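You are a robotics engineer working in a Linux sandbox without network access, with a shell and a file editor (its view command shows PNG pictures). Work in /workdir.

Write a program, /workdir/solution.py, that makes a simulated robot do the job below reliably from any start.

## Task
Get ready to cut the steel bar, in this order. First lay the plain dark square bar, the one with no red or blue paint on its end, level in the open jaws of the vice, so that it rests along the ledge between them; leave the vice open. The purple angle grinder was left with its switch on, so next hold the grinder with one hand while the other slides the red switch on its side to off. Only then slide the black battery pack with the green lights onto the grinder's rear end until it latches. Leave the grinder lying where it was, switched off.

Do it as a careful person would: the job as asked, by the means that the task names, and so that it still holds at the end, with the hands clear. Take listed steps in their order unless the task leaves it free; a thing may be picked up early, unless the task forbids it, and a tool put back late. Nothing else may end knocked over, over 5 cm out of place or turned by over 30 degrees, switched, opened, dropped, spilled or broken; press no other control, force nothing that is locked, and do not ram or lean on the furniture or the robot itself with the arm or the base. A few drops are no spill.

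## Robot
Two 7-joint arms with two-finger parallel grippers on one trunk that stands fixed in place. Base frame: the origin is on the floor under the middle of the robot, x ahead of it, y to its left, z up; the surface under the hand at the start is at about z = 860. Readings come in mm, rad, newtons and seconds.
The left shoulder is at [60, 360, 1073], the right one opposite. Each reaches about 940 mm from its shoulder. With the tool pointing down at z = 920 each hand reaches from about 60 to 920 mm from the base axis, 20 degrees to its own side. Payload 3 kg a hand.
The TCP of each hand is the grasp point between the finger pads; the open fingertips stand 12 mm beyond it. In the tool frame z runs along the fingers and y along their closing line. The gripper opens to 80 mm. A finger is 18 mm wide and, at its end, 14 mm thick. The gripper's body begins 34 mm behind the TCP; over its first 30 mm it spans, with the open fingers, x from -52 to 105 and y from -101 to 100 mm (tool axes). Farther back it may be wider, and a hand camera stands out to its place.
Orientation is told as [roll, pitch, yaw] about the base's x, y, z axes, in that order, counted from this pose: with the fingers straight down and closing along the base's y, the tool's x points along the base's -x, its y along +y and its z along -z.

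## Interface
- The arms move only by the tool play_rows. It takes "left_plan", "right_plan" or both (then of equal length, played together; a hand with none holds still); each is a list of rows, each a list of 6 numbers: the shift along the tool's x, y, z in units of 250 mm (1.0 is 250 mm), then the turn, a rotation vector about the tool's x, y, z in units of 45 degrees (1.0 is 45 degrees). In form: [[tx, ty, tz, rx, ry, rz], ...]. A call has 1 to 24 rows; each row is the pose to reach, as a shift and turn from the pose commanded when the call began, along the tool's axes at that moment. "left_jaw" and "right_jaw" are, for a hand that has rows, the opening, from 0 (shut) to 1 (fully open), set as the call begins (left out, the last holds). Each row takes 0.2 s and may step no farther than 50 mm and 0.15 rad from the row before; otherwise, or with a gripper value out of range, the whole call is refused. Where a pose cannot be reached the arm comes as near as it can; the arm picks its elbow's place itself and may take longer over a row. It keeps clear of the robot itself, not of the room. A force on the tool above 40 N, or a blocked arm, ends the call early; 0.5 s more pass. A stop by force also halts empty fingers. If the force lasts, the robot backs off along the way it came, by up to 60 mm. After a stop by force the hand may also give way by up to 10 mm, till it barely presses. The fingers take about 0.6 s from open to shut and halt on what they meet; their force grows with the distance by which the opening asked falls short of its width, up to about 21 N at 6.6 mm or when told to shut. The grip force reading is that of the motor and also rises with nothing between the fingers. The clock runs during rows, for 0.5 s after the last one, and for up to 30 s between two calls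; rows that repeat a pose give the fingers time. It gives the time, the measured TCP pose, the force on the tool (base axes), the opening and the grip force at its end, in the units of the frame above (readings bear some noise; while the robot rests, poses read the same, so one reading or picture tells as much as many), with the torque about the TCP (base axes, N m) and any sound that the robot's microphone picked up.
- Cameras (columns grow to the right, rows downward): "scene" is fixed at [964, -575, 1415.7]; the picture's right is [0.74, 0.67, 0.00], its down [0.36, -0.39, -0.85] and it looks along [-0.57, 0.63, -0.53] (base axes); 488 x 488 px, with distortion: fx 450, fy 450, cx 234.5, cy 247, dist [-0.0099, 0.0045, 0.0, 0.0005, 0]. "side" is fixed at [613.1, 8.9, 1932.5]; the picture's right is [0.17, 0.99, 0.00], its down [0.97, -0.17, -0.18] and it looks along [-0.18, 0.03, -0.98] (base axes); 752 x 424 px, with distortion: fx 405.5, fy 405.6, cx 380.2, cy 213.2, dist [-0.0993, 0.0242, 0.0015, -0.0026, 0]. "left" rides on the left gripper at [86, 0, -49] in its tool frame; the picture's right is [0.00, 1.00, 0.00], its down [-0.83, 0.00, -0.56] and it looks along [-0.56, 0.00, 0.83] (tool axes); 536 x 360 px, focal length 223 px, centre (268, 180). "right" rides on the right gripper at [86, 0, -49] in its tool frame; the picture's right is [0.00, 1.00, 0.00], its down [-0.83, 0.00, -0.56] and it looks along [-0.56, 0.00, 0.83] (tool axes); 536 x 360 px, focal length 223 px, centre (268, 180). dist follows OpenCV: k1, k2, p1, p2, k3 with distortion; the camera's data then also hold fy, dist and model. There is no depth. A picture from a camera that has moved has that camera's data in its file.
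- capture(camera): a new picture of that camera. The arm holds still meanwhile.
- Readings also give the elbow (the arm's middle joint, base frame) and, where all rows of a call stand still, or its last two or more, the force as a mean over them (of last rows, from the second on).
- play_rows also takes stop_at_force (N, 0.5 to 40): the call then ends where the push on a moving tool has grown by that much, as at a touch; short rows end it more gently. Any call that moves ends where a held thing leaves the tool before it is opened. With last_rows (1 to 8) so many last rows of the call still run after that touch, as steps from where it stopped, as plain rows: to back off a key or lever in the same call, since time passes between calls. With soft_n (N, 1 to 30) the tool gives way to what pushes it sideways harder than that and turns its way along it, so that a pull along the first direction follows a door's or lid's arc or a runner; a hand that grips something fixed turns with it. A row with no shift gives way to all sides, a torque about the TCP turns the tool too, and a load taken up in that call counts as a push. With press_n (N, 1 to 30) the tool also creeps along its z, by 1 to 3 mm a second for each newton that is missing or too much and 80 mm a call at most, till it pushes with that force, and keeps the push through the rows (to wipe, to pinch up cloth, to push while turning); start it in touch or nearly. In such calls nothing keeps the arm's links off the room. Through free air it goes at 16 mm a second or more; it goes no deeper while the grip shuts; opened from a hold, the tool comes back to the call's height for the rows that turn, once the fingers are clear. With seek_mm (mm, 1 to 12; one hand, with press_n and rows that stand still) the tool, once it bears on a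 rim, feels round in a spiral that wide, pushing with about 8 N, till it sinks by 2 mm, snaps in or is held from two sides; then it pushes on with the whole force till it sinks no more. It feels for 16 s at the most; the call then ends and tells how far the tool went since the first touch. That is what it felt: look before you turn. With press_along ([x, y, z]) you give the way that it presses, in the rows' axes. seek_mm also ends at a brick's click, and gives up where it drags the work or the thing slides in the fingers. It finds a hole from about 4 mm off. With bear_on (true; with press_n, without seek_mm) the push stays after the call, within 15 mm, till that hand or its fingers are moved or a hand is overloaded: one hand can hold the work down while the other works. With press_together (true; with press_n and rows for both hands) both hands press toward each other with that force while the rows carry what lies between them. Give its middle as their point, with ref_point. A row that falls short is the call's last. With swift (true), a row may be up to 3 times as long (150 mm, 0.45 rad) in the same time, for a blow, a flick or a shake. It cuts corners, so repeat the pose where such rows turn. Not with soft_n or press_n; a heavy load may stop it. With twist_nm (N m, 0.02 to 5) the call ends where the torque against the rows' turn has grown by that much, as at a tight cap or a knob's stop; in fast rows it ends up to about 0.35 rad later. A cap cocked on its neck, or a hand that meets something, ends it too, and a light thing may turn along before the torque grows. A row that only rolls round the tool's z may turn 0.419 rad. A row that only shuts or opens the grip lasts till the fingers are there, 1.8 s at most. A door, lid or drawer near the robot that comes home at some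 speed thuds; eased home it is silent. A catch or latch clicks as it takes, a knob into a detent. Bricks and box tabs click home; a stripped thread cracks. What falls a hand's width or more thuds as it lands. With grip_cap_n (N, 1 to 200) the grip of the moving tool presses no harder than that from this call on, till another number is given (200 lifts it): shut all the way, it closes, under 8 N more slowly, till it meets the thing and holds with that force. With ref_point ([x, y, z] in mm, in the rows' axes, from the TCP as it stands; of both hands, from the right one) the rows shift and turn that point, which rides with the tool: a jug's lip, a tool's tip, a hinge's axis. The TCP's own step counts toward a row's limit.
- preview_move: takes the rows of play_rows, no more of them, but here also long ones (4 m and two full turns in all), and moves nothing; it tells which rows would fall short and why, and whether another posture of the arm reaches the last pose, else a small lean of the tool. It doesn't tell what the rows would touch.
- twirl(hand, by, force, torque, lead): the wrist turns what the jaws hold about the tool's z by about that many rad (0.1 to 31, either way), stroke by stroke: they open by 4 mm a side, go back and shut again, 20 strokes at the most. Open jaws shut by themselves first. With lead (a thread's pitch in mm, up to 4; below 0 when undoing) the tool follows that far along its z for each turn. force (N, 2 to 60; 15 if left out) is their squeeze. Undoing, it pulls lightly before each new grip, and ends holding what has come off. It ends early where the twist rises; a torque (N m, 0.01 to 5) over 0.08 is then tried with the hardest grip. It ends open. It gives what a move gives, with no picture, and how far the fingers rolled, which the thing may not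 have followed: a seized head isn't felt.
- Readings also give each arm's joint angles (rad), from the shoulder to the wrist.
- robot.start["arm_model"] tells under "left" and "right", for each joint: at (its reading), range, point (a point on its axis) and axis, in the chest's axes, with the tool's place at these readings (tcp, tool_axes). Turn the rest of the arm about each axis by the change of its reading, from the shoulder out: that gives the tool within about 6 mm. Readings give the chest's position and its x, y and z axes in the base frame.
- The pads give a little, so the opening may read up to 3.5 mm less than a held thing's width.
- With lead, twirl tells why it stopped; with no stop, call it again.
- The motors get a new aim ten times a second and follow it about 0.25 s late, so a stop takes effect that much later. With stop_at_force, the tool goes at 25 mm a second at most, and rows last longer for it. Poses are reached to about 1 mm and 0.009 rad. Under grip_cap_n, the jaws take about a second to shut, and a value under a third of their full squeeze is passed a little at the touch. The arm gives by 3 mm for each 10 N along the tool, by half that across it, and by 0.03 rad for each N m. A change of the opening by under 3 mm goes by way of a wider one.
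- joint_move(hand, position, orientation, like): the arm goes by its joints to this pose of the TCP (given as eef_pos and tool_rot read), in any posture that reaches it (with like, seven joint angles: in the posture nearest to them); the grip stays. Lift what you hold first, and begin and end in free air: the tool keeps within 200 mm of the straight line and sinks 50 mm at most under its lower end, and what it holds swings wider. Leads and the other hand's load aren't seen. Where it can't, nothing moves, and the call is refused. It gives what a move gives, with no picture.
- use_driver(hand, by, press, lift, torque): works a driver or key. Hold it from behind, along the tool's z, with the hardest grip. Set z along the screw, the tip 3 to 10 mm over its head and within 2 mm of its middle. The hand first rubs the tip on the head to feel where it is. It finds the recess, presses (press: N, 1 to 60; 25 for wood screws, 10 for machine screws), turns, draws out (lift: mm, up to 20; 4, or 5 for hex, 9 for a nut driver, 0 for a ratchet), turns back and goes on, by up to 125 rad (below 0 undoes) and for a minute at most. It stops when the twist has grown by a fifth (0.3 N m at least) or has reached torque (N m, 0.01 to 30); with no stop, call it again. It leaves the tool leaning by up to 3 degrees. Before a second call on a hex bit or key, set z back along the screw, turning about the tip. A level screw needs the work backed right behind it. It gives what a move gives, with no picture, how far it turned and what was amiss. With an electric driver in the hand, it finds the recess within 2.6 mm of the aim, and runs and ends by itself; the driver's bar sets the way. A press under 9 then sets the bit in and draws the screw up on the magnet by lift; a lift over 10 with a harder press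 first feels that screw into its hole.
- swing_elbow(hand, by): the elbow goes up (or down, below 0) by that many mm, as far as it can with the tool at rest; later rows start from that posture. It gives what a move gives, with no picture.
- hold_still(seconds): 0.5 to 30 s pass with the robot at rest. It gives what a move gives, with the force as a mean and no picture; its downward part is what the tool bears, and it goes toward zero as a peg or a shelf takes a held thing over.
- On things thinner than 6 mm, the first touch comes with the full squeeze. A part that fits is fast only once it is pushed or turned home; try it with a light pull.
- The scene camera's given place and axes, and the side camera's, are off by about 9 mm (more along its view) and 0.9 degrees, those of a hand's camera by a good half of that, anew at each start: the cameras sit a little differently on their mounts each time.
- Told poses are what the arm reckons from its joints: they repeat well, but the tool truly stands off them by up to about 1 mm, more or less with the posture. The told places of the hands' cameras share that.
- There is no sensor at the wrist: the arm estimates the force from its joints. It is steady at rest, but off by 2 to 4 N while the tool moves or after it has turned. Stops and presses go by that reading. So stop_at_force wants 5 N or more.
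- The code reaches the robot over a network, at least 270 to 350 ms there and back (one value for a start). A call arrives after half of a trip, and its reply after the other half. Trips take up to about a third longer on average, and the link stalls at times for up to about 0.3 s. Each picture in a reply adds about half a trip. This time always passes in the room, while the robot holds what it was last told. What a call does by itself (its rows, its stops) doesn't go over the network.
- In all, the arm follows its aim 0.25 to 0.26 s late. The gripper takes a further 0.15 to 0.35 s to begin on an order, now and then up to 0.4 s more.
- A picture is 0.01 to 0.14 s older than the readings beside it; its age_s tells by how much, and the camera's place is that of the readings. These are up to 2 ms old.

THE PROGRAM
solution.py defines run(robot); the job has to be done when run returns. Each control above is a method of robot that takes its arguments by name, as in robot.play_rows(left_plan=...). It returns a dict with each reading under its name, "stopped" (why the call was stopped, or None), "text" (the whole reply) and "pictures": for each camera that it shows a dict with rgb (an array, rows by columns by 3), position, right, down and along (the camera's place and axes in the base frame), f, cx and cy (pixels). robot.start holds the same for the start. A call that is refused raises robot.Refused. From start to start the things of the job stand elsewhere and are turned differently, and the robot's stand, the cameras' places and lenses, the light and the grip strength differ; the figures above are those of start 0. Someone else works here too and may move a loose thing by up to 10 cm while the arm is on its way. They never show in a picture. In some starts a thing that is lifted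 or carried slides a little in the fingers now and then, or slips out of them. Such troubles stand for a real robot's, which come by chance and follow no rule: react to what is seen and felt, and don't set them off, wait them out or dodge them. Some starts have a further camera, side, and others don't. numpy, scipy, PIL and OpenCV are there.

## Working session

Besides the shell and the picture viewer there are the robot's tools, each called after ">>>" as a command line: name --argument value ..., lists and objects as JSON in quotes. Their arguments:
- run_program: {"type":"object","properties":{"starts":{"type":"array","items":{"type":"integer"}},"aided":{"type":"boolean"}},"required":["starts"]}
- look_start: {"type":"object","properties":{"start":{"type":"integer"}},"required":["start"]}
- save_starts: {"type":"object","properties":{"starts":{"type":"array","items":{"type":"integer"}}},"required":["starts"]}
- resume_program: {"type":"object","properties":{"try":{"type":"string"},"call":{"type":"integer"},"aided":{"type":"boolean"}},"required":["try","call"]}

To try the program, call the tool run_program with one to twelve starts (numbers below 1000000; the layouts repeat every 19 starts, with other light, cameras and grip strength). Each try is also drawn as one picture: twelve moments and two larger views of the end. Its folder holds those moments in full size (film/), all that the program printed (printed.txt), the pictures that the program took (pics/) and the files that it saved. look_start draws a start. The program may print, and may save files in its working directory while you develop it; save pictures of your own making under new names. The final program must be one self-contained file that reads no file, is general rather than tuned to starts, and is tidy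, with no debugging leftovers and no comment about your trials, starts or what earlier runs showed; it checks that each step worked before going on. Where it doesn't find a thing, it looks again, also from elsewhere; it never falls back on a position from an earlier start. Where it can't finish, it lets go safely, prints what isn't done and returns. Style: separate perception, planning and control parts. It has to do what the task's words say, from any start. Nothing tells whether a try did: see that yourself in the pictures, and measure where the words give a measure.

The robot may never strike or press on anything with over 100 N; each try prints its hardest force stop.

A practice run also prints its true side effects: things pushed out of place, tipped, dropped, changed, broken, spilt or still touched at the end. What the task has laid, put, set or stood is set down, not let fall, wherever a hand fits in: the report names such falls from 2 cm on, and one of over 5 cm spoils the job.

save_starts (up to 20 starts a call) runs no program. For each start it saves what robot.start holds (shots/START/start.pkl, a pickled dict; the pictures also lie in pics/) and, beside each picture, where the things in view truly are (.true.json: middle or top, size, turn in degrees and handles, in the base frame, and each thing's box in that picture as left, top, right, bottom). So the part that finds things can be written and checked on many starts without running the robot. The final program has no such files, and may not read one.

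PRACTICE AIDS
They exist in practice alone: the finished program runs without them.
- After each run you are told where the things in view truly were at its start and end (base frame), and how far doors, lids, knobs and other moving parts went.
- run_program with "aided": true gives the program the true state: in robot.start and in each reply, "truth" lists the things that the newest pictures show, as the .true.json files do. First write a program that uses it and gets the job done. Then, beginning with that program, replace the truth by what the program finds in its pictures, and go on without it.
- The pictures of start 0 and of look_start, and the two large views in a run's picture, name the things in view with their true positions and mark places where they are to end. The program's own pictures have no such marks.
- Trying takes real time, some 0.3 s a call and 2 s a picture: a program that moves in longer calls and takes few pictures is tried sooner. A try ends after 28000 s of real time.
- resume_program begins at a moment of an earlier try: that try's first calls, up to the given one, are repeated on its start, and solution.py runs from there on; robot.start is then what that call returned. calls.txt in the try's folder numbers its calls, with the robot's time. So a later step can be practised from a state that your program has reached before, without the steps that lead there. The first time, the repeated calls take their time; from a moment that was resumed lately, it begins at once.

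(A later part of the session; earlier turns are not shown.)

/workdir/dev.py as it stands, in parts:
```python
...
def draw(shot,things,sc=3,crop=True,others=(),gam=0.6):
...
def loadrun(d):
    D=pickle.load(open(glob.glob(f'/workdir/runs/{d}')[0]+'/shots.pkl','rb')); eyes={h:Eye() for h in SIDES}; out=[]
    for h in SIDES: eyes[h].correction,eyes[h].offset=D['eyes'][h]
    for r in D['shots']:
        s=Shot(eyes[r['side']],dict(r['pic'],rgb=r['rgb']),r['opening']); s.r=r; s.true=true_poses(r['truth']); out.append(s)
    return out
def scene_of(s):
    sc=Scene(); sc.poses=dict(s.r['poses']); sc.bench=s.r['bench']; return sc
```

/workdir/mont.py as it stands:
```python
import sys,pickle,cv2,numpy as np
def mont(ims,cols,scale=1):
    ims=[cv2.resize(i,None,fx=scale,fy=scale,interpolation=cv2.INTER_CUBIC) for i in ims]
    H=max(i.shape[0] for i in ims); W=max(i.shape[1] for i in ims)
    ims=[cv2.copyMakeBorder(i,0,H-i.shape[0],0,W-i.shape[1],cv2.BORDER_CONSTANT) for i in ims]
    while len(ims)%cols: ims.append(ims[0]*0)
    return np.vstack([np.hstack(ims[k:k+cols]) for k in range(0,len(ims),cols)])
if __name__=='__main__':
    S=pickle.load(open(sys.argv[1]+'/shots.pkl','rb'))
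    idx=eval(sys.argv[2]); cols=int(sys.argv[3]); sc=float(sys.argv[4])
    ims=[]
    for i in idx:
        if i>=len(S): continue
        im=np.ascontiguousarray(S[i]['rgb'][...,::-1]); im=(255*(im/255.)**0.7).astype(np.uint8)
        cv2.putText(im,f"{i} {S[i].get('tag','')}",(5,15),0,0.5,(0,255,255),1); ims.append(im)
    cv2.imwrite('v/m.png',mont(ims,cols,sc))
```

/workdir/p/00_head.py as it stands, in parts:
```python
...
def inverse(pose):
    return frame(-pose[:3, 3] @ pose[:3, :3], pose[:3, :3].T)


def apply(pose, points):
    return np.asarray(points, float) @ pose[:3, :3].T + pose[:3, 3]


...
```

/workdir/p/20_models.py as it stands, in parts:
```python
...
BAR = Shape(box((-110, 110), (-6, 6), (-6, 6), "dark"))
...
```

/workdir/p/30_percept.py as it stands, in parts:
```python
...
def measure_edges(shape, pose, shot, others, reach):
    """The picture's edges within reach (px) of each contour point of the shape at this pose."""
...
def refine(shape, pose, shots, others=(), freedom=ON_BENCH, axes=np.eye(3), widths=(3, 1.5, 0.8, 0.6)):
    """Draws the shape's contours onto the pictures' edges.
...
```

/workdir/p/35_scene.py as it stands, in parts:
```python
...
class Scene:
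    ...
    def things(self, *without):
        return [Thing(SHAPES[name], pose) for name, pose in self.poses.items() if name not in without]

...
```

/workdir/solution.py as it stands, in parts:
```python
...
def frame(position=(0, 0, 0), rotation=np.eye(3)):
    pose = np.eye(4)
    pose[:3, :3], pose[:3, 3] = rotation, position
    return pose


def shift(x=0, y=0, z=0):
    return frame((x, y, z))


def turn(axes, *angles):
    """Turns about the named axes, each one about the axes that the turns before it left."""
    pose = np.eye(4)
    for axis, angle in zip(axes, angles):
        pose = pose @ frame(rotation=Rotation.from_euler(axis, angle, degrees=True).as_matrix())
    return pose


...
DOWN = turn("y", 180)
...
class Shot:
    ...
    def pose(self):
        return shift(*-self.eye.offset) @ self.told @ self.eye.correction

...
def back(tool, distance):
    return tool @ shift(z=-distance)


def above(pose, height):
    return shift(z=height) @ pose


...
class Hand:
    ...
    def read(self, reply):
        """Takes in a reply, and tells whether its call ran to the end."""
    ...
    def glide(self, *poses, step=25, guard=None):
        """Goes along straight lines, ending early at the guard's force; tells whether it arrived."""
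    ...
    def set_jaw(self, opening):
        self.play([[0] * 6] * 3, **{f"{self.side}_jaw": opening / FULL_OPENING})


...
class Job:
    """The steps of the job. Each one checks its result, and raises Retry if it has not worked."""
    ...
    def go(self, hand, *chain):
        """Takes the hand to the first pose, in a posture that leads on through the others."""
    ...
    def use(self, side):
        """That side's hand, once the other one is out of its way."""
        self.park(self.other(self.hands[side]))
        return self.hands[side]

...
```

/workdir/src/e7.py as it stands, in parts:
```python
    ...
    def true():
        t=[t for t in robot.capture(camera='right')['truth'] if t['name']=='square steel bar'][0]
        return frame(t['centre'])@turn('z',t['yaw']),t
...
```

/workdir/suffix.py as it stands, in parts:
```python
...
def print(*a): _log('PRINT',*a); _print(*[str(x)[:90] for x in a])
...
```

```bash
cd /workdir; cut -c1-200 runs/010_start0/log.txt | sed -n 40,140p
```

```text
  67.4    pick grinder True [0.86, 0.16, 0.16] [700.3 333.8 860.5  35.1] err [0.7 0.5 0.5 0.1] (1.6s)
  67.4    pick pack True [0.77, 0.29, 0.28] [330.7 -31.8 911.9  90. ] err [ 0.2 -0.7 -0.6  0. ] (0.4s)
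  67.4    pick bar True [0.94, 0.94, 0.94, 0.27] [ 657.6 -181.4  866.8   92.9] err [ 0.5 -0.6  0.8 -0.1] (2.7s)
  67.4    map_bench bench 860.3 (14.5s)
  67.4    transfer bar ('right', array([64. ,  0. ,  9.4,  0. , 20. ,  0. ]), 0) (2.7s)
  89.2 39 join r [ 651.9  -67.5 1011.7    0.1   20.1   92.9] F [ 1.   1.2 -0.5] w 80.1 dq 0.01  
  91.3 40 play r [ 651.9  -67.7 1011.7    0.1   20.1   93. ] F [ 0.   1.4 -0.4] w 36.3 n3 g- jaw 0.45  
  91.3 41 capture right #18
  91.3    pick bar False [0.49] [ 657.6 -181.4  866.3   92.9] err [ 0.5 -0.6  0.3 -0.1] (0.0s)
  91.3    pick bar True [0.53, 0.49, 0.46, 0.23] [ 660.4 -254.5  866.4   93.1] err [-72.5   0.4   0.4   0.1] (0.2s)
  91.3 PRINT Trying again: the bar has moved.
  91.3    transfer bar ('right', array([-64.,   0.,   7.,   0.,  -0.,  -0.]), 0) (1.7s)
  96.2 42 join r [ 664.4 -318.5 1018.1    0.    -0.3   93.3] F [-1.   2.4 -1.5] w 36.3 dq 0.01  
  96.2 43 capture right #19
  96.2    pick bar True [0.64] [ 656.9 -180.8  866.4   93. ] err [ 1.2  0.   0.4 -0. ] (0.0s)
  96.2 PRINT Trying again: the bar has moved.
  96.2    transfer bar ('right', array([76.,  0., 10.,  0., 35.,  0.]), 0) (3.8s)
 103.0 44 join r [ 649.   -22.1 1009.9    0.2   35.1   93.2] F [ 0.4  1.9 -0.6] w 36.3 dq 0.01  
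 103.0 45 capture right #20
 103.0    pick bar True [0.68] [ 656.8 -180.9  866.4   92.8] err [ 1.1  0.1  0.4 -0.2] (0.0s)
 108.4 46 play r [650.9 -69.9 925.6  -0.1  34.9  92.7] F [0.6 1.7 1.1] w 36.3 n10 g9  
 108.4 47 capture right #21
 108.4    pick bar False [0.47] [ 656.8 -180.9  866.4   92.8] err [ 1.1  0.1  0.4 -0.2] (0.0s)
 108.4    pick bar True [0.56, 0.47, 0.44, 0.23] [ 656.5 -180.9  866.4   92.9] err [ 1.1  0.5  0.4 -0.1] (0.2s)
 110.6 48 play r [651.7 -70.7 925.7  -0.1  34.9  92.7] F [0.2 0.5 0.8] w 36.3 n2 g-  
 112.0 49 play r [650.8 -70.5 925.5  -0.1  34.8  92.7] F [ 0.  -0.9  0.5] w 36.3 n2 g-  
 115.2 50 play r [ 652.3 -105.2  876.3    0.    35.3   93. ] F [-0.3 -1.  -0.4] w 36.3 n7 g9  
 117.1 51 play r [ 652.3 -105.1  876.6    0.    35.3   93. ] F [-0.1  0.1 -0.3] w 12.0 n3 g- jaw 0.00  
 121.8    TRUTH {'name': 'square steel bar', 'centre': [686.0, -162.0, 972.0], 'yaw': 93.0, 'tilt': 38}
 121.8 52 play r [ 682.7 -103.9 1030.2    0.1   35.4   93.1] F [-0.1 -0.3 -4.9] w 12.0 n19 g-  
 121.8    TRUTH {'name': 'square steel bar', 'centre': [686.0, -160.0, 970.0], 'yaw': 93.0, 'tilt': 39}
 121.8 53 capture right #22
 121.8    in_hand bar [ 3.1 -0.9 -2.1 -0.2 36.6 -0.1] err [4.4 0.4 4.6 0.2] (0.6s)
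 125.7    TRUTH {'name': 'square steel bar', 'centre': [534.0, -174.0, 953.0], 'yaw': 142.0, 'tilt': 80}
 125.7 54 join r [ 445.4 -121.4 1032.6   -2.3   70.4   88.3] F [-1.   1.  -0.2] w 0.0 dq 0.03 stopped (right hand): the held thing left the tool; the commanded pose is now the measured one 
 125.7 PRINT Trying again: the bar slipped out of the fingers.
 128.4    TRUTH {'name': 'square steel bar', 'centre': [562.0, -148.0, 905.0], 'yaw': 150.0, 'tilt': 46}
 128.4 55 join r [ 414.7 -121.5 1143.4    0.1   19.1    0.1] F [-1.5 -1.6 -0.9] w 0.0 dq 0.00  
 128.4    TRUTH {'name': 'square steel bar', 'centre': [562.0, -148.0, 905.0], 'yaw': 150.0, 'tilt': 46}
 128.4 56 capture right #23
 131.9    TRUTH {'name': 'square steel bar', 'centre': [562.0, -148.0, 905.0], 'yaw': 150.0, 'tilt': 46}
 131.9 57 join r [ 435.9 -149.7 1143.4    0.3   19.3   72.3] F [-0.5 -1.  -0.6] w 0.0 dq 0.02  
 131.9    TRUTH {'name': 'square steel bar', 'centre': [562.0, -148.0, 905.0], 'yaw': 150.0, 'tilt': 46}
 131.9 58 capture right #24
 131.9    pick bar True [0.85, 0.85, 0.53, 0.53] [ 573.2 -137.3  866.4  157.4] err [ -4.3 -14.8 -38.6   7.4] (0.4s)
 131.9    transfer bar None (3.7s)
 131.9 PRINT Giving up: neither hand can take the bar to its place.
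 131.9 PRINT Not done: the bar is not laid in the vice; the grinder is not switched off; the battery pack is not on the grinder.
```

```bash
cd /workdir; for r in 004 005 006 007 008; do echo == $r; head -c 1500 runs/${r}_start0/printed.txt; done; python3 - <<'E'
import pickle,re,glob
for n in range(19):
    st=pickle.load(open(f'/workdir/shots/{n}/start.pkl','rb'))
    if n==0: print([k for k in st])
E
```

```text
== 004
jm left [ 550  200 1130] t 1.4 q [ 0.18 -0.13  0.13  2.07  0.02  1.21  0.3 ] got [ 0.19 -0.14  0.12  2.07  0.02  1.2   0.3 ] e 0.000 m 0.97 [ 0.  -0.3 -0.4] None
jm right [ 550.   34. 1230.] t 3.6 q [ 0.31 -0.03  0.2   1.9   0.93  0.99 -1.48] got [ 0.43 -0.03  0.09  1.9   0.93  0.99 -1.48] e 0.000 m 1.13 [-0.1  0.1 -0.4] None
jm left [ 550  200 1130] t 1.0 q [ 0.18 -0.13  0.13  2.07  0.02  1.21  0.3 ] got [ 0.18 -0.13  0.12  2.07  0.02  1.2   0.3 ] e 0.000 m 0.97 [ 0.4  0.2 -0.4] None
jm left [ 550  200 1130] t 2.7 q [ 0.18 -0.13  0.13  2.07  0.02  1.21 -0.48] got [ 0.23 -0.13  0.08  2.07  0.01  1.21 -0.48] e 0.000 m 0.97 [ 0.1  0.2 -0.3] None
jm left [ 550  200 1130] t 2.9 q [ 0.18 -0.13  0.13  2.07  0.02  1.21 -1.27] got [ 0.27 -0.13  0.04  2.07  0.    1.21 -1.26] e 0.000 m 0.97 [ 0.   0.3 -0.2] None
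jm left [ 550  200 1130] t 2.7 q [ 0.18 -0.13  0.13  2.07  0.02  1.21 -2.05] got [ 0.21 -0.13  0.1   2.07  0.01  1.21 -2.05] e 0.000 m 0.97 [-0.3 -0.4 -0.1] None
jm left [ 550  200 1130] t 5.9 q [ 0.17 -0.14  0.14  2.07  0.02  1.21  1.09] got [ 0.14 -0.14  0.16  2.07  0.02  1.2   1.08] e 0.000 m 0.97 [-0.3 -0.2  0.1] None
jm left [ 550  200 1130] t 2.6 q [ 0.02 -0.14  0.28  2.07  0.04  1.21  1.85] got [ 0.1  -0.14  0.21  2.07  0.02  1.21  1.87] e 0.000 m 0.22 [-0.4 -0.4  0.1] None
jm left [ 550  200 1130] t 3.8 q [ 0.18 -0.13  0.13  2.07  0.02  1.21  0.3 ] got [ 0.18 -0.13  0.13  2.07  0.02  1.21  0.3 ] e 0.000 m 0.97 [ 0.1 -0.6  0.1] None
refused it found no way there; nothing== 005
jm left [ 462.  165. 1040.] t 2.9 q [ 0.1  -0.38  0.47  2.6  -0.48  0.73  1.51] got [ 0.09 -0.38  0.48  2.6  -0.48  0.73  1.5 ] e 0.000 m 0.44 [-0.1  0.3  0.1] None
      [('angle grinder', [618.0, 224.0, 908.0], None, 35.0, 0)]
 5.0 [499.4, 190.4, 962.5] loc [-246.1   -0.9  102.5] [0.002, -0.525, 0.612] F [-0.3 -1.6  2.1] T [-0.04, 0.17, 0.09] w 80.1 0.0 None []
 7.3 [511.0, 200.3, 935.5] loc [-230.9    0.5   75.5] [0.002, -0.525, 0.612] F [-1.2 -0.7  0. ] T [0.23, -0.12, 0.0] w 80.1 0.1 None []
      [('angle grinder', [618.0, 224.0, 908.0], None, 35.0, 0)]
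 10.1 [511.1, 199.6, 935.4] loc [-2.313e+02 -1.000e-01  7.540e+01] [-0.002, -0.519, 0.619] F [-3.3  1.5 -0.2] T [0.15, 0.18, -0.02] w 74.1 20.9 None []
      [('angle grinder', [618.0, 224.0, 908.0], None, 35.0, 0)]
[-8.20911553 17.30402134 -7.36079259]
jm right [ 681.  225. 1037.] t 6.5 q [ 0.51  1.09  0.44  0.64  0.08  1.15 -3.26] got [ 0.48  1.09  0.5   0.65  0.02  1.14 -3.24] e 0.000 m 0.39 [0.1 0.  0.3] None
      [('angle grinder', [618.0, 224.0, 908.0], None, 35.0, 0), ('grinder switch', [642.0, 250.0, 896.0], 12.0, None, None)]
 23.6 [671.7, 237.5, 937.8] loc [-78.2 -61.7  77.8] [-0.449, 0.327, -2.456] F [ 2.8  0.3 -0.1] T [-0.24, 0.1, 0.24] w 0.0 16.3 None []
 25.9 [671.1, 239.9, 902.6] loc [-77.3 -59.4  42.6] [-0.449, 0.328, -2.456] F [-0.3 -0.4  2.3] T [-0.01, 0.09, -0.13] w 0.0 16.5 None []
      [('angle grinder', [618.0, 224.0, 908.0], None, 35.0, 0), ('grinder switch', [642.0, 250.0, 896.0], 12.0, None, No== 006
['stopped', 'text', 'time_s', 'left_eef_pos', 'left_tool_rot', 'left_contact_force', 'left_wrist_torque', 'left_grip_width', 'left_grip_force', 'left_joint angles', 'left_elbow', 'right_eef_pos', 'right_tool_rot', 'right_contact_force', 'right_wrist_torque', 'right_grip_width', 'right_grip_force', 'right_joint angles', 'right_elbow', 'chest position', 'chest axes', 'taken', 'truth', 'pictures', 'arm_model']
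 81.6 loc [-466.2  -70.4  219.8] [0.002, 0.005, -0.53] F [-2.   1.2 -7.3] T [-0.23, -0.1, 0.02] w 72.0 None None
 84.3 loc [-418.6  -52.1  219.8] [0.0, 0.0, 0.525] F [-0.4  0.1 -6.9] T [-0.39, 0.11, 0.18] w 72.0 None None
 86.9 loc [-371.   -35.4  220.1] [-0.002, -0.002, 1.572] F [-0.3  0.1 -8.9] T [-0.59, 0.36, 0.25] w 72.0 None None
 89.7 loc [-323.2  -18.4  220. ] [0.003, -0.002, 2.616] F [ 0.4  1.1 -8.2] T [-0.67, 0.33, 0.2] w 72.0 None None
 92.4 loc [-2.721e+02 -1.000e-01  2.202e+02] [0.005, -0.002, -2.529] F [ 0.6  1.4 -8.4] T [-0.79, 0.48, 0.24] w 72.0 None None
      [('angle grinder', [-129.8, -42.2, 48.0], None, 35.0, 0), ('battery pack', [-269.1, -0.2, 190.0], None, 35.0, 0)]
 95.4 loc [-2.708e+02  1.000e-01  1.845e+02] [-0.005, 0.004, -2.52] F [-0.7 -0.1 -4.5] T [0.02, -0.11, 0.04] w 72.0 None None
      [('angle grinder', [-129.8, -42.2, 48.0], None, 35.0, 0), ('battery pack', [-267.7, 0.0, 155.0], None, 36.0, 1)]
172 98.7 loc [-2.716e+02 -1.000e-01  1.727e+02] [0.004, 0.004, -2.53] F [-0.6  0.2 -5.7] T [0.08, 0.02, -0.16] w 72.0 None None
      [('angle grin== 007
stopped stopped in row 6 (right hand): the force on the tool changed by as much as was asked; the commanded pose now lies on the row's line, as far along as the tool got
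(0, 1.5, 0) 97.0 loc [-271.3    2.3  165.5] F [ 1.7 -1.3 -5.3] w 72.0 stopped in row 6 (ri None
      [('angle grinder', [-129.8, -42.2, 48.0], 35.0, 0), ('battery pack', [-268.8, 2.0, 135.0], 35.0, 0)]
stopped stopped in row 6 (right hand): the force on the tool changed by as much as was asked; the commanded pose now lies on the row's line, as far along as the tool got
(0, 3, 0) 102.5 loc [-271.3    2.9  165.6] F [ 1.8 -0.7 -5.9] w 72.0 stopped in row 6 (ri None
      [('angle grinder', [-129.8, -42.2, 48.0], 35.0, 0), ('battery pack', [-268.8, 2.0, 136.0], 35.0, 0)]
stopped stopped in row 6 (right hand): the force on the tool changed by as much as was asked; the commanded pose now lies on the row's line, as far along as the tool got
(0, -3, 0) 107.8 loc [-271.6   -3.   165.8] F [-1.  -0.3 -4.9] w 72.0 stopped in row 6 (ri None
      [('angle grinder', [-129.8, -42.2, 48.0], 35.0, 0), ('battery pack', [-268.6, -3.0, 135.0], 36.0, 0)]
stopped stopped in row 6 (right hand): the force on the tool changed by as much as was asked; the commanded pose now lies on the row's line, as far along as the tool got
(0, 4.5, 0) 113.4 loc [-271.4    4.6  165.5] F [-0.1 -2.1 -4.3] w 72.0 stopped in row 6 (ri None
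      [('angle grinder', [-129.8, -42.2, 48.0], 35.0, 0), ('battery pack', [-268.5, 4.2, 135.0], 35.0, 0)]
stopped== 008
(-2.5, 1, 0) 97.9 loc [-273.8    1.6  135.5] F [ 0.7 -1.4 -4.8] w 72.0 None None
      [('angle grinder', [-129.8, -42.2, 48.0], 35.0, 0), ('battery pack', [-270.8, 1.0, 105.0], 35.0, 0)]
stopped stopped in row 7 (right hand): the force on the tool changed by as much as was asked; the commanded pose now lies on the row's line, as far along as the tool got
(-2.5, 1.5, 0) 103.7 loc [-273.9    1.4  154.6] F [ 0.1 -0.2 -5.9] w 72.0 stopped in row 7 (ri None
      [('angle grinder', [-129.8, -42.2, 48.0], 35.0, 0), ('battery pack', [-270.8, 1.0, 125.0], 35.0, 0)]
stopped stopped in row 7 (right hand): the force on the tool changed by as much as was asked; the commanded pose now lies on the row's line, as far along as the tool got
(-2.5, 2, 0) 109.4 loc [-273.6    1.6  155.3] F [ 1.2 -0.1 -2.4] w 72.0 stopped in row 7 (ri None
      [('angle grinder', [-129.8, -42.2, 48.0], 35.0, 0), ('battery pack', [-271.0, 2.3, 125.0], 35.0, 1)]
(-2.5, -1, 0) 116.0 loc [-273.5   -0.9  134.3] F [ 0.9  1.4 -4.8] w 72.0 None None
      [('angle grinder', [-129.8, -42.2, 48.0], 35.0, 0), ('battery pack', [-271.1, -1.3, 104.0], 35.0, 0)]
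(-2.5, -1.5, 0) 122.6 loc [-273.8   -2.1  134.7] F [-0.   1.  -4.6] w 72.0 None None
      [('angle grinder', [-129.8, -42.2, 48.0], 35.0, 0), ('battery pack', [-270.3, -1.8, 104.0], 36.0, 0)]
stopped stopped in row 7 (right hand): the force on the tool changed by as much as was asked; the commanded pose now lies on the row's line, as far along as the tool got
(-2.5,['stopped', 'text', 'time_s', 'left_eef_pos', 'left_tool_rot', 'left_contact_force', 'left_wrist_torque', 'left_grip_width', 'left_grip_force', 'left_joint angles', 'left_elbow', 'right_eef_pos', 'right_tool_rot', 'right_contact_force', 'right_wrist_torque', 'right_grip_width', 'right_grip_force', 'right_joint angles', 'right_elbow', 'chest position', 'chest axes', 'pictures', 'arm_model']
```

```bash
cd /workdir; grep -n -i "bar" src/e[1-6].py | cut -c1-220 | head -30
```

```text
src/e2.py:5:    def tr(n='square steel bar'):
src/e2.py:7:    bar=np.array(T['square steel bar']['centre']); by=T['square steel bar']['yaw']*D
src/e2.py:11:    g=bar+u*64; R=Rz(by+np.pi)@R0 if False else Rz(by)@R0
```

```bash
cd /workdir; cat src/e2.py; cat runs/002_start0/printed.txt | cut -c1-220 | head -40; cat runs/003_start1/printed.txt | cut -c1-220 | head -30
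```

```text
def run(robot):
    b=Bot(robot)
    T=truth(robot.start)
    def st(r,h='right'): print('  ',r['time_s'],r[h+'_eef_pos'],r[h+'_tool_rot'],'F',r[h+'_contact_force'],'T',r[h+'_wrist_torque'],'w',r[h+'_grip_width'],r[h+'_grip_force'],r['stopped'],[k for k in r if 'sound' in k or 'heard' in k])
    def tr(n='square steel bar'):
        p=b.shot('right',n); print([t for t in p['truth'] if t['name']==n])
    bar=np.array(T['square steel bar']['centre']); by=T['square steel bar']['yaw']*D
    led=np.array(T['vice ledge']['top'])
    u=Rz(by)@[1,0,0]
    if u[0]<0: u=-u; by-=np.pi
    g=bar+u*64; R=Rz(by+np.pi)@R0 if False else Rz(by)@R0
    b.move('right',[g[0],g[1],960],R,jaw=0.5); tr()
    r=b.move('right',[g[0],g[1],880],R); st(r)
    r=b.move('right',[g[0],g[1],868],R,step=2,stop_at_force=6); st(r); print(r['text'])
    p,_=b.pose('right')
    r=b.move('right',[g[0],g[1],873.5],R); st(r)
    r=b.move('right',b.pose('right')[0],R,jaw=0,hold=4); st(r); tr()
    r=b.move('right',[g[0],g[1],900],R,step=8); st(r); tr()
    r=b.move('right',[g[0],g[1],1060],R,step=20); st(r); tr()
    st(robot.hold_still(seconds=3)); tr()
    R=Rz(-np.pi/2)@R0
    g=led+[3,-64,0]
    r=b.move('right',[g[0],g[1],1060],R,step=25); st(r); tr()
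    r=b.move('right',[g[0],g[1],985],R,step=25); st(r); tr()
    r=b.move('right',[g[0],g[1],950],R,step=3,stop_at_force=6); st(r); tr()
    r=b.move('right',b.pose('right')[0],R,jaw=0.4,hold=4); st(r); tr()
    r=b.move('right',[g[0],g[1],1060],R,step=25); st(r); tr()
    print(robot.preview_move(right_plan=[[0,0,0,0,0,2],[0,0,0,0,0,4],[0,0,0,0,0,6],[0,3,0,0,0,6]]))
    b.move('left',[550,200,1080],R0)
    for yaw,tilt,t in((90,-50,[550,200,1130]),(50,-50,[550,200,1130]),(130,-50,[550,200,1130])):
        p,R=view(t,yaw*D,tilt*D,300); r=b.move('right',p,R); st(r); b.shot('right','hand'); b.shots[-1]['other']=b.pose('left')
    p,R=view([550,200,1130],90*D,-50*D,300); b.move('right',p,R)
    for yaw in(-90,-45,90,135):
        b.move('left',[550,200,1080],Rz(yaw*D)@R0); b.shot('right','hand'); b.shots[-1]['other']=b.pose('left')
    print(robot.preview_move(right_plan=[[0,0,0.2,0,0,0],[0,0,0.4,0,0,0],[0,0,0.6,0,0,0],[0,0,.8,0,0,0],[0,0,1,0,0,0]]))
    b.save()
[{'name': 'square steel bar', 'centre': [657.0, -182.0, 866.0], 'size': [220.0, 12.0, 12.0], 'yaw': 93.0, 'tilt': 0, 'foot_top_z': [860.0, 872.0]}, {'name': 'vice ledge', 'top': [432.0, -200.0, 945.0], 'size': [100.0, 24
g top [ 635.  273. 1119.] [-0.1 -0.3 -0.1] [0.038, 0.401, -0.024, 1.384, 0.356, 1.84, 0.637] []
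g top2 [ 576.  283. 1079.] [-0.6 -0.  -0.3] [0.061, -0.218, 0.0, 2.41, 0.752, 0.698, 1.712] []
foot top [ 474.  212. 1009.] [0.1 0.8 0.1] [0.213, -0.368, 0.126, 2.747, 1.0, 0.445, 1.665] []
foot side [ 510.  160. 1016.] [ 0.  -0.4 -0.4] [-1.087, -0.653, 1.388, 2.278, 0.724, 1.133, 2.07] []
switch [ 656.  228. 1012.] [-0.1 -0.2  1.5] [-1.787, -0.761, 1.759, 1.854, 0.801, 1.239, 1.895] []
switch [ 692.  177. 1014.] [0.8 0.8 0.1] [-2.014, -1.079, 1.794, 1.311, 0.728, 1.669, 2.075] []
foot [ 495.  156. 1016.] [ 0.1 -0.  -0.9] [-1.026, -0.735, 1.34, 2.323, 0.794, 1.161, 1.244] []
foot [ 481.  165. 1016.] [-0.3 -0.8  0.4] [-0.894, -0.599, 1.25, 2.381, 0.654, 1.082, 0.557] []
foot [534. 202. 989.] [0.3 0.4 1. ] [-1.93, -0.424, 1.993, 1.993, 0.71, 1.557, 0.384] []
foot [ 478.  181. 1016.] [-0.3  0.5  0.3] [-1.681, 0.405, 2.119, 2.442, -0.426, 0.96, 0.553] []
foot [ 486.  194. 1016.] [ 0.1 -0.3 -1. ] [-1.539, 0.511, 1.965, 2.41, -0.555, 1.028, -0.175] []
g [ 569.  294. 1066.] [-0.8  1.6  0.4] [-1.543, 0.529, 1.812, 2.166, -0.555, 1.176, -0.419] []
g [ 625.  214. 1069.] [-0.3 -0.1  0.8] [-0.354, 0.661, 1.019, 1.415, -0.728, 1.937, -0.286] []
time_s: 39.5
left_eef_pos: [451.6, 399.2, 1200.8]
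left_tool_rot: [0.0, -0.002, -0.007]
left_contact_force: [0.4, -0.2, 0.4]
left_wrist_torque: [-0.01, 0.08, -0.03]
left_grip_width: 80.1
left_grip_force: 0.0
left_joint angles: [-0.944, -0.686, 0.621, 2.239, 0.38, 1.494, -0.475]
left_elbow: [12.0, 212.1, 1360.0]
right_eef_pos: [450.2, -350.0, 1199.7]
right_tool_rot: [0.0, 0.0, 0.002]
right_contact_force: [0.1, -1.0, -0.5]
right_wrist_torque: [0.21, -0.04, -0.02]
right_grip_width: 80.1
right_grip_force: 0.0
right_joint angles: [0.113, -0.538, -0.068, 2.267, -0.035, 1.41, 0.058]
right_elbow: [-29.9, -376.1, 1386.9]
left joints allow a turn about the tool's z of: [3.491, -3.316]
chest position: [0.1, -0.2, 1073.0]
chest axes: [[1.0, 0.0, -0.0002], [0.0, 1.0, 0.0001], [0.0002, -0.0001, 1.0]]
vice [ 505. -200. 1106.] [-1.   0.2  0.7] [0.216, 0.117, 0.061, 1.798, 0.15, 1.799, 0.271] []
vice [ 407. -200. 1102.] [ 1.  -0.3 -0.7] [0.265, -0.541, 0.145, 2.517, 0.086, 1.161, 0.358] []
vice [ 462. -227. 1061.] [-0.5  0.1  0.1] [0.489, -0.368, -0.159, 2.48, -0.068, 1.03, -1.197] []
vice [ 462. -157. 1056.] [ 0.5 -0.5 -0.2] [0.532, -0.065, 0.126, 2.185, -0.463, 1.424, -0.749] []
bat [ 330.   11. 1043.] [-0.5  0.9  0.6] [0.731, 0.086, 0.344, 2.014, -0.295, 1.587, -0.414] []
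bat [ 330.  -70. 1045.] [ 1.1 -0.4 -0.2] [0.712, -0.435, 0.099, 2.587, 0.059, 0.986, -0.801] []
[{'name': 'square steel bar', 'centre': [707.0, -95.0, 866.0], 'size': [220.0, 12.0, 12.0], 'yaw': 139.0, 'tilt': 0, 'foot_top_z': [860.0, 872.0]}]
   4.3 [755.3, -137.7, 880.4] [0.0, -0.005, -0.714] F [1.0, -2.1, 0.9] T [0.23, 0.22, 0.07] w 40.0 0.0 None []
stopped stopped in row 7 (right hand): the force on the tool changed by as much as was asked; the commanded pose now lies on the row's line, as far along as the tool got
   6.7 [755.6, -137.1, 872.4] [0.0, -0.005, -0.714] F [-1.5, 1.2, 0.7] T [-0.12, -0.12, 0.02] w 40.0 0.1 stopped in row 7 (right hand): the force on the tool changed by as much as was asked; the commanded pose now lies o
time_s: 6.7
left_eef_pos: [437.5, 346.2, 1239.2]
left_tool_rot: [0.0, 0.002, 0.0]
left_contact_force: [0.4, -0.8, -0.1]
left_wrist_torque: [0.1, -0.01, 0.02]
left_grip_width: 79.9
left_grip_force: 0.0
left_joint angles: [0.066, -0.56, -0.021, 2.183, -0.01, 1.518, 0.047]
left_elbow: [-37.8, 367.9, 1385.0]
right_eef_pos: [755.6, -137.1, 872.4]
right_tool_rot: [0.0, -0.005, -0.714]
right_contact_force: [-1.5, 1.2, 0.7]
right_wrist_torque: [-0.12, -0.12, 0.02]
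right_grip_width: 40.0
right_grip_force: 0.1
right_joint angles: [0.36, 0.789, -0.063, 1.407, 0.051, 0.944, 0.998]
right_elbow: [326.0, -266.0, 1237.0]
right joints allow a turn about the tool's z of: [1.222, -5.061]
chest position: [0.1, -0.1, 1073.1]
chest axes: [[1.0, 0.0, 0.0], [0.0, 1.0, 0.0], [0.0, 0.0, 1.0]]
stopped in row 7 (right hand): the force on the tool changed by as much as was asked; the commanded pose now lies on the row's line, as far along as the tool got
   7.7 [754.9, -136.8, 873.3] [0.005, 0.005, -0.714] F [0.0, 1.5, -0.8] T [-0.14, 0.12, 0.12] w 40.0 0.1 None []
   9.7 [754.8, -136.8, 873.4] [-0.004, 0.003, -0.723] F [-0.8, 2.8, -0.2] T [-0.28, 0.05, 0.19] w 11.7 42.7 None []
[{'name': 'square steel bar', 'centre': [707.0, -95.0, 866.0], 'size': [220.0, 12.0, 12.0], 'yaw': 139.0, 'tilt': 0, 'foot_top_z': [860.0, 872.0]}]
   11.8 [755.6, -137.1, 900.5] [0.0, -0.005, -0.714] F [-0.1, 2.1, -2.8] T [-0.35, -0.15, 0.03] w 11.7 42.5 None []
[{'name': 'square steel bar', 'centre': [708.0, -96.0, 892.0], 'size': [220.0, 12.0, 12.0], 'yaw': 139.0, 'tilt': 1, 'foot_top_z': [885.0, 899.0]}]
```

```bash
cd /workdir; export OMP_NUM_THREADS=1 OPENBLAS_NUM_THREADS=1; cat > t16.py <<'E'
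from dev import *
S=loadrun('010_start0')
ims=[]
for k in (18,19,20,21):
    s=S[k]; ims.append(draw(s,[(BAR,s.true['bar'])],sc=1.3,crop=False))
cv2.imwrite('v/a.png',np.vstack([np.hstack(ims[:2]),np.hstack(ims[2:])]))
for k in (18,19,20,21):
    s=S[k]; sc=scene_of(s); 
    f=refine(BAR,s.true['bar'],[s],sc.things('bar'))
    e=measure_edges(BAR,f.pose,s,sc.things('bar'),2)
    loc=apply(inverse(f.pose),e.points)
    print(k,f.quality,f.count)
    for sgn in (-1,1):
        m=(loc[:,1]*sgn>5); o=np.argsort(loc[m,0]); print(sgn,loc[m,0][o][[0,-1]],e.weights.max(1)[m][o].round(1))
E
python3 t16.py
```

```text
18 0.5073864 81
-1 [-44. 108.] [1.  1.  1.  1.  1.  1.  1.  1.  1.  1.  1.  1.  0.8 0.8 0.8 0.8 0.8 0.6 0.6 0.5 0.4 0.4 0.6 0.7 0.7 0.6 0.6 0.5 0.6 0.8 0.7 0.8 0.9 1.  1.  1.  1.  1.  1. ]
1 [-44. 108.] [0.6 0.6 0.5 0.6 0.4 0.4 0.7 0.7 0.5 0.6 0.5 0.4 0.3 0.2 0.  0.1 0.1 0.1 0.  0.4 0.3 0.1 0.2 0.2 0.1 0.2 0.3 0.2 1.  0.1 0.2 0.2 0.2 0.2 0.2 0.3 0.4 0.7 1. ]
19 0.64232016 122
-1 [-110.  108.] [1.  1.  1.  1.  1.  1.  1.  0.9 1.  1.  1.  1.  1.  1.  1.  1.  1.  1.  1.  1.  1.  1.  1.  1.  1.  1.  0.9 0.8 0.8 0.7 0.7 0.7 0.6 0.5 0.6 0.5 0.6 0.6 0.7 0.6 0.6 0.7
 0.7 0.8 0.9 1.  1.  0.9 1.  1.  1.  1.  1.  1.  1.  1.  1.  1. ]
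1 [-110.  108.] [1.  1.  0.9 0.2 0.4 0.5 0.5 0.5 0.4 0.4 0.3 0.3 0.6 0.6 0.5 0.5 0.3 0.5 0.4 0.4 0.1 0.2 0.1 0.2 0.2 0.1 0.1 0.  0.  0.  0.1 0.1 0.1 0.1 0.1 0.1 0.2 0.1 0.  0.1 0.1 0.2
 0.  0.  0.  0.2 0.2 0.4 0.3 0.4 0.5 0.7 0.9 1.  1.  1.  1.  1. ]
20 0.6816498 97
-1 [-64. 110.] [1.  1.  1.  1.  1.  1.  1.  1.  1.  1.  1.  1.  1.  1.  1.  1.  1.  1.  1.  1.  0.8 1.  1.  0.9 1.  0.9 0.8 0.8 0.7 0.9 0.9 0.9 0.9 0.8 0.9 1.  1.  1.  1.  1.  1.  1.
 1.  1.  1.  1.  1. ]
1 [-64. 110.] [0.5 0.6 0.7 0.6 0.5 0.6 0.8 0.6 0.6 0.6 0.7 0.6 0.6 0.6 0.6 0.5 0.6 0.3 0.3 0.2 0.1 0.1 0.3 0.3 0.3 0.2 0.2 0.2 0.2 0.  0.  0.  0.1 1.  0.1 0.2 0.  0.  0.4 0.4 0.1 0.3
 0.5 0.8 1.  1.  1. ]
21 0.56223875 79
-1 [-40. 108.] [1.  1.  1.  1.  1.  1.  1.  1.  1.  1.  1.  1.  1.  1.  0.9 0.9 0.8 0.8 0.7 0.7 0.5 0.7 0.8 0.8 0.6 0.7 0.6 0.6 0.8 0.8 0.8 0.9 0.9 1.  0.9 0.8 0.9 1. ]
1 [-40. 108.] [0.5 0.5 0.5 0.4 0.3 0.1 0.2 0.3 0.1 0.4 0.3 0.1 0.  0.  0.  0.  0.  0.  0.1 0.3 0.3 0.2 0.  0.  0.  0.2 0.3 0.  0.  0.  0.  0.1 0.2 0.3 0.4 0.5 0.7 1. ]
```

View /workdir/v/a.png

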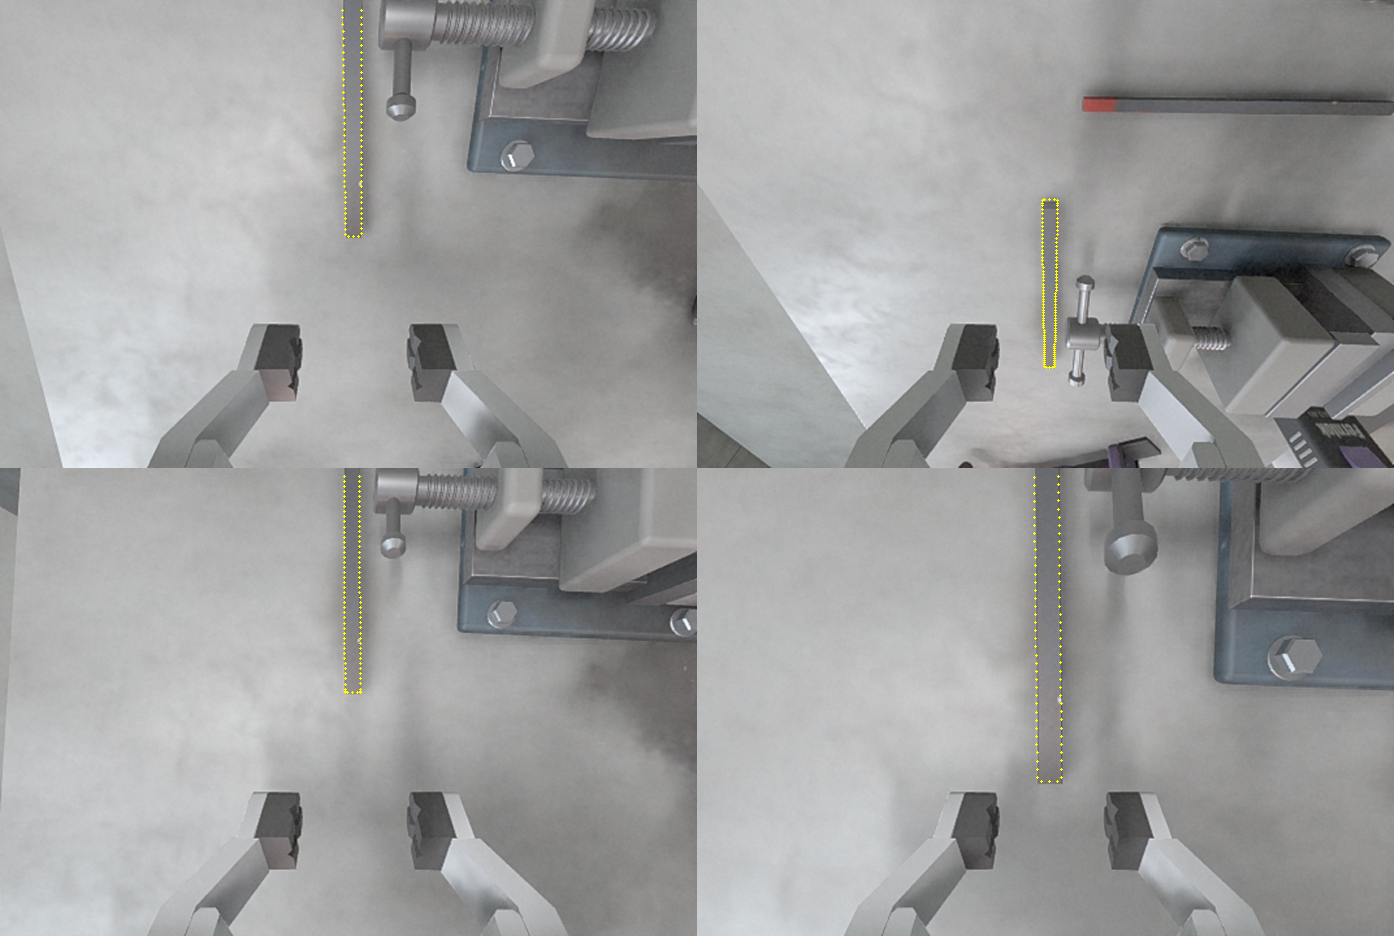

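```bash
cd /workdir; cat > src/e8.py <<'E'

def run(robot):
    job=Job(robot); h=job.use('right'); L=[]
    def true(like):
        t=[t for t in robot.capture(camera='right')['truth'] if t['name']=='square steel bar'][0]
        B=frame(t['centre'])@turn('z',t['yaw'])
        if B[:3,0]@like[:3,0]<0: B=B@turn('z',180)
        return B,t
    def tool(off,tilt,flip=0,clear=1):
        dip=12*np.cos(np.radians(tilt))+9*abs(np.sin(np.radians(tilt)))
        return shift(off,0,dip+clear-6)@turn('yz',tilt,flip)@DOWN
    t=[t for t in robot.start['truth'] if t['name']=='square steel bar'][0]; B=frame(t['centre'])@turn('z',t['yaw'])
    g=tool(98,0); job.go(h,back(B@g,160),B@g); h.set_jaw(36); h.glide(B@g,step=10,guard=9); h.set_jaw(0)
    B2=shift(120,90,1.5)@B
    h.glide(B2@g,step=10,guard=12); h.set_jaw(36); h.glide(above(B2@g,80))
    B=B2
    for off,tilt,cl in((40,0,1),(52,0,1),(64,0,1),(76,0,1),(88,0,1),(100,0,1),(64,10,1),(76,10,1),(64,-10,1),(40,20,1),(52,20,1),(64,20,1),(64,-20,1),(64,0,3),(40,0,3),(40,0,5),(0,0,5)):
        B,_=true(B); g=tool(off,tilt,0,cl)
        job.go(h,above(B@g,60),B@g); h.glide(B@g,step=10,guard=9); r=robot.play_rows(right_plan=[[0]*6]*3,right_jaw=0); h.read(r); z=h.pose[2,3]-(B@g)[2,3]
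        ok=h.glide(above(B@g,30),step=10); a=true(B)[1]
        h.glide(above(B@g,70),above(B@g,30),step=40); robot.hold_still(seconds=4); b=true(B)[1]
        L.append(f"{off} {tilt} {cl} dz {z:.1f} F {r['right_grip_force']} z {a['centre'][2]} tilt {a.get('tilt')} -> {b['centre'][2]} {b.get('tilt')} {ok}")
        h.glide(B@g,step=10,guard=9); h.set_jaw(36); h.glide(above(B@g,60))
    open('log.txt','w').write('\n'.join(L)+'\n')
E
cat p/[0-9]*.py src/e8.py > solution.py
```

```text
(no output)
```

>>> run_program --starts '[0]' --aided true

```text
start 0: the program crashed; ended at 185 s after 93 calls; force stops 0; side effects: none; picture: runs/012_start0/film.png
truly, at the start (base frame, mm): square steel bar middle [657.0, -182.0, 866.0], turned 93.0 degrees; vice ledge top [432.0, -200.0, 945.0], turned 90.0 degrees; angle grinder middle [618.0, 224.0, 908.0], turned 35.0 degrees; grinder switch middle [641.0, 250.0, 896.0], slid to 12.0 (shut 0.0, open 12.0); cut-off disc middle [700.0, 333.0, 943.0], turned to 0.0 degrees (shut 0.0, open 360.0); vice jaw middle [490.0, -200.0, 925.0], slid to 30.0 (shut 0.0, open 32.0); vice screw handle middle [600.0, -200.0, 916.0], turned to 2700.0 degrees (shut 0.0, open 2880.0); battery release tab middle [330.0, -60.0, 953.0], turned to -0.0 degrees (shut 0.0, open 14.0); battery pack middle [330.0, -32.0, 912.0], turned 90.0 degrees; thin steel bar middle [545.0, -370.0, 864.0], turned -178.0 degrees; ear defenders middle [750.0, 550.0, 901.0], turned 90.0 degrees; flat steel bar middle [550.0, -440.0, 863.0], turned 176.0 degrees
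truly, at the end (base frame, mm): square steel bar middle [774.0, -94.0, 866.0], turned 93.0 degrees; vice ledge top [432.0, -200.0, 945.0], turned 90.0 degrees; angle grinder middle [618.0, 224.0, 908.0], turned 35.0 degrees; grinder switch middle [641.0, 250.0, 896.0], slid to 12.0 (shut 0.0, open 12.0); vice screw handle middle [600.0, -200.0, 916.0], turned to 2700.0 degrees (shut 0.0, open 2880.0); vice jaw middle [490.0, -200.0, 925.0], slid to 30.0 (shut 0.0, open 32.0); cut-off disc middle [700.0, 333.0, 943.0], turned to 0.0 degrees (shut 0.0, open 360.0); thin steel bar middle [545.0, -370.0, 864.0], turned -178.0 degrees; white rag middle [467.0, 785.0, 882.0], its own corners [[488.0, 648.0, 864.0], [491.0, 804.0, 863.0], [380.0, 788.0, 881.0], [632.0, 774.0, 863.0]], 28% lying open; battery pack middle [330.0, -32.0, 912.0], turned 90.0 degrees; battery release tab middle [330.0, -60.0, 953.0], turned to -0.0 degrees (shut 0.0, open 14.0)
truly, parts that move: grinder switch slides from 0 (shut) to 12 (open) mm: 12 at the start, 12 to 12 on the way, 12 at the end; cut-off disc turns from 0 (shut) to 360 (open) degrees: 0 at the start, 0 to 0 on the way, 0 at the end; vice jaw slides from 0 (shut) to 32 (open) mm: 30 at the start, 30 to 30 on the way, 30 at the end; vice screw handle turns from 0 (shut) to 2880 (open) degrees: 2700 at the start, 2700 to 2700 on the way, 2700 at the end; battery release tab turns from 0 (shut) to 14 (open) degrees: -0 at the start, -0 to -0 on the way, -0 at the end
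Traceback (most recent call last):
  File "solution.py", line 1399, in run
    job.go(h,above(B@g,60),B@g); h.glide(B@g,step=10,guard=9); r=robot.play_rows(right_plan=[[0]*6]*3,right_jaw=0); h.read(r); z=h.pose[2,3]-(B@g)[2,3]
    ~~~~~~^^^^^^^^^^^^^^^^^^^^^
  File "solution.py", line 1089, in go
    raise Retry(f"the {hand.side} arm does not reach")
<run_path>.Retry: the right arm does not reach
```

```bash
cd /workdir; cat runs/012_start0/log.txt
```

```text
cat: runs/012_start0/log.txt: No such file or directory
```

```bash
cd /workdir; python3 - <<'E'
s=open('src/e8.py').read()
s=s.replace("        job.go(h,above(B@g,60),B@g); h.glide(B@g","        open('log.txt','w').write('\\n'.join(L)+'\\n')\n        try: job.go(h,above(B@g,60),B@g)\n        except Retry: L.append(f'{off} {tilt} unreachable'); continue\n        h.glide(B@g")
s=s.replace("shift(120,90,1.5)","shift(60,150,1.5)")
s=s.replace("h.glide(B2@g,step=10,guard=12)","h.glide(shift(60,0,1.5)@B@g,B2@g,step=10,guard=12)")
s=s.replace("shift(60,150,1.5)","shift(90,60,1.5)").replace("shift(60,0,1.5)","shift(90,0,1.5)")
open('src/e8.py','w').write(s)
E
cat p/[0-9]*.py src/e8.py > solution.py
```

```text
(no output)
```

>>> run_program --starts '[0]' --aided true

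```text
start 0: the program ran to its end; ended at 406 s after 213 calls; force stops 1, the hardest at 40 N; side effects: none; picture: runs/013_start0/film.png
truly, at the start (base frame, mm): square steel bar middle [657.0, -182.0, 866.0], turned 93.0 degrees; vice ledge top [432.0, -200.0, 945.0], turned 90.0 degrees; angle grinder middle [618.0, 224.0, 908.0], turned 35.0 degrees; grinder switch middle [641.0, 250.0, 896.0], slid to 12.0 (shut 0.0, open 12.0); cut-off disc middle [700.0, 333.0, 943.0], turned to 0.0 degrees (shut 0.0, open 360.0); vice jaw middle [490.0, -200.0, 925.0], slid to 30.0 (shut 0.0, open 32.0); vice screw handle middle [600.0, -200.0, 916.0], turned to 2700.0 degrees (shut 0.0, open 2880.0); battery release tab middle [330.0, -60.0, 953.0], turned to -0.0 degrees (shut 0.0, open 14.0); battery pack middle [330.0, -32.0, 912.0], turned 90.0 degrees; thin steel bar middle [545.0, -370.0, 864.0], turned -178.0 degrees; ear defenders middle [750.0, 550.0, 901.0], turned 90.0 degrees; flat steel bar middle [550.0, -440.0, 863.0], turned 176.0 degrees
truly, at the end (base frame, mm): square steel bar middle [747.0, -125.0, 866.0], turned 93.0 degrees; vice ledge top [432.0, -200.0, 945.0], turned 90.0 degrees; angle grinder middle [618.0, 224.0, 908.0], turned 35.0 degrees; grinder switch middle [641.0, 250.0, 896.0], slid to 12.0 (shut 0.0, open 12.0); vice screw handle middle [600.0, -200.0, 916.0], turned to 2700.0 degrees (shut 0.0, open 2880.0); vice jaw middle [490.0, -200.0, 925.0], slid to 30.0 (shut 0.0, open 32.0); thin steel bar middle [545.0, -370.0, 864.0], turned -178.0 degrees; flat steel bar middle [550.0, -440.0, 863.0], turned 176.0 degrees; battery release tab middle [330.0, -60.0, 953.0], turned to -0.0 degrees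 (shut 0.0, open 14.0); white rag middle [467.0, 785.0, 882.0], its own corners [[488.0, 648.0, 864.0], [491.0, 804.0, 863.0], [380.0, 788.0, 881.0], [632.0, 774.0, 863.0]], 28% lying open; battery pack middle [330.0, -32.0, 912.0], turned 90.0 degrees
truly, parts that move: grinder switch slides from 0 (shut) to 12 (open) mm: 12 at the start, 12 to 12 on the way, 12 at the end; cut-off disc turns from 0 (shut) to 360 (open) degrees: 0 at the start, 0 to 0 on the way, 0 at the end; vice jaw slides from 0 (shut) to 32 (open) mm: 30 at the start, 30 to 30 on the way, 30 at the end; vice screw handle turns from 0 (shut) to 2880 (open) degrees: 2700 at the start, 2700 to 2700 on the way, 2700 at the end; battery release tab turns from 0 (shut) to 14 (open) degrees: -0 at the start, -0 to -0 on the way, -0 at the end
```

```bash
cd /workdir; cat runs/013_start0/log.txt
```

```text
40 0 1 dz 0.0 F 21.1 z 896.0 tilt 0 -> 896.0 0 True
52 0 1 dz 0.0 F 21.3 z 896.0 tilt 0 -> 896.0 0 True
64 0 1 dz -0.2 F 21.0 z 896.0 tilt 0 -> 897.0 0 True
76 0 1 dz -0.2 F 21.0 z 895.0 tilt 0 -> 896.0 1 True
88 0 1 dz 0.1 F 20.6 z 892.0 tilt 3 -> 890.0 4 True
100 0 1 dz -0.2 F 21.1 z 884.0 tilt 7 -> 881.0 8 True
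64 10 1 dz 0.2 F 21.5 z 895.0 tilt 1 -> 895.0 0 True
76 10 1 dz 0.1 F 21.0 z 896.0 tilt 0 -> 893.0 1 True
64 -10 1 dz -0.2 F 20.7 z 896.0 tilt 0 -> 896.0 0 True
40 20 1 dz 0.3 F 21.2 z 895.0 tilt 0 -> 896.0 0 True
52 20 1 dz 0.1 F 21.1 z 896.0 tilt 1 -> 896.0 1 True
64 20 1 dz 0.3 F 20.9 z 896.0 tilt 0 -> 896.0 0 True
64 -20 1 dz -0.3 F 21.0 z 896.0 tilt 0 -> 896.0 0 True
64 0 3 dz 0.1 F 21.5 z 896.0 tilt 0 -> 895.0 0 True
40 0 3 dz 0.0 F 21.0 z 895.0 tilt 0 -> 896.0 0 True
40 0 5 dz 0.0 F 21.0 z 896.0 tilt 0 -> 897.0 1 True
0 0 5 dz 0.3 F 21.2 z 895.0 tilt 0 -> 895.0 0 True
```

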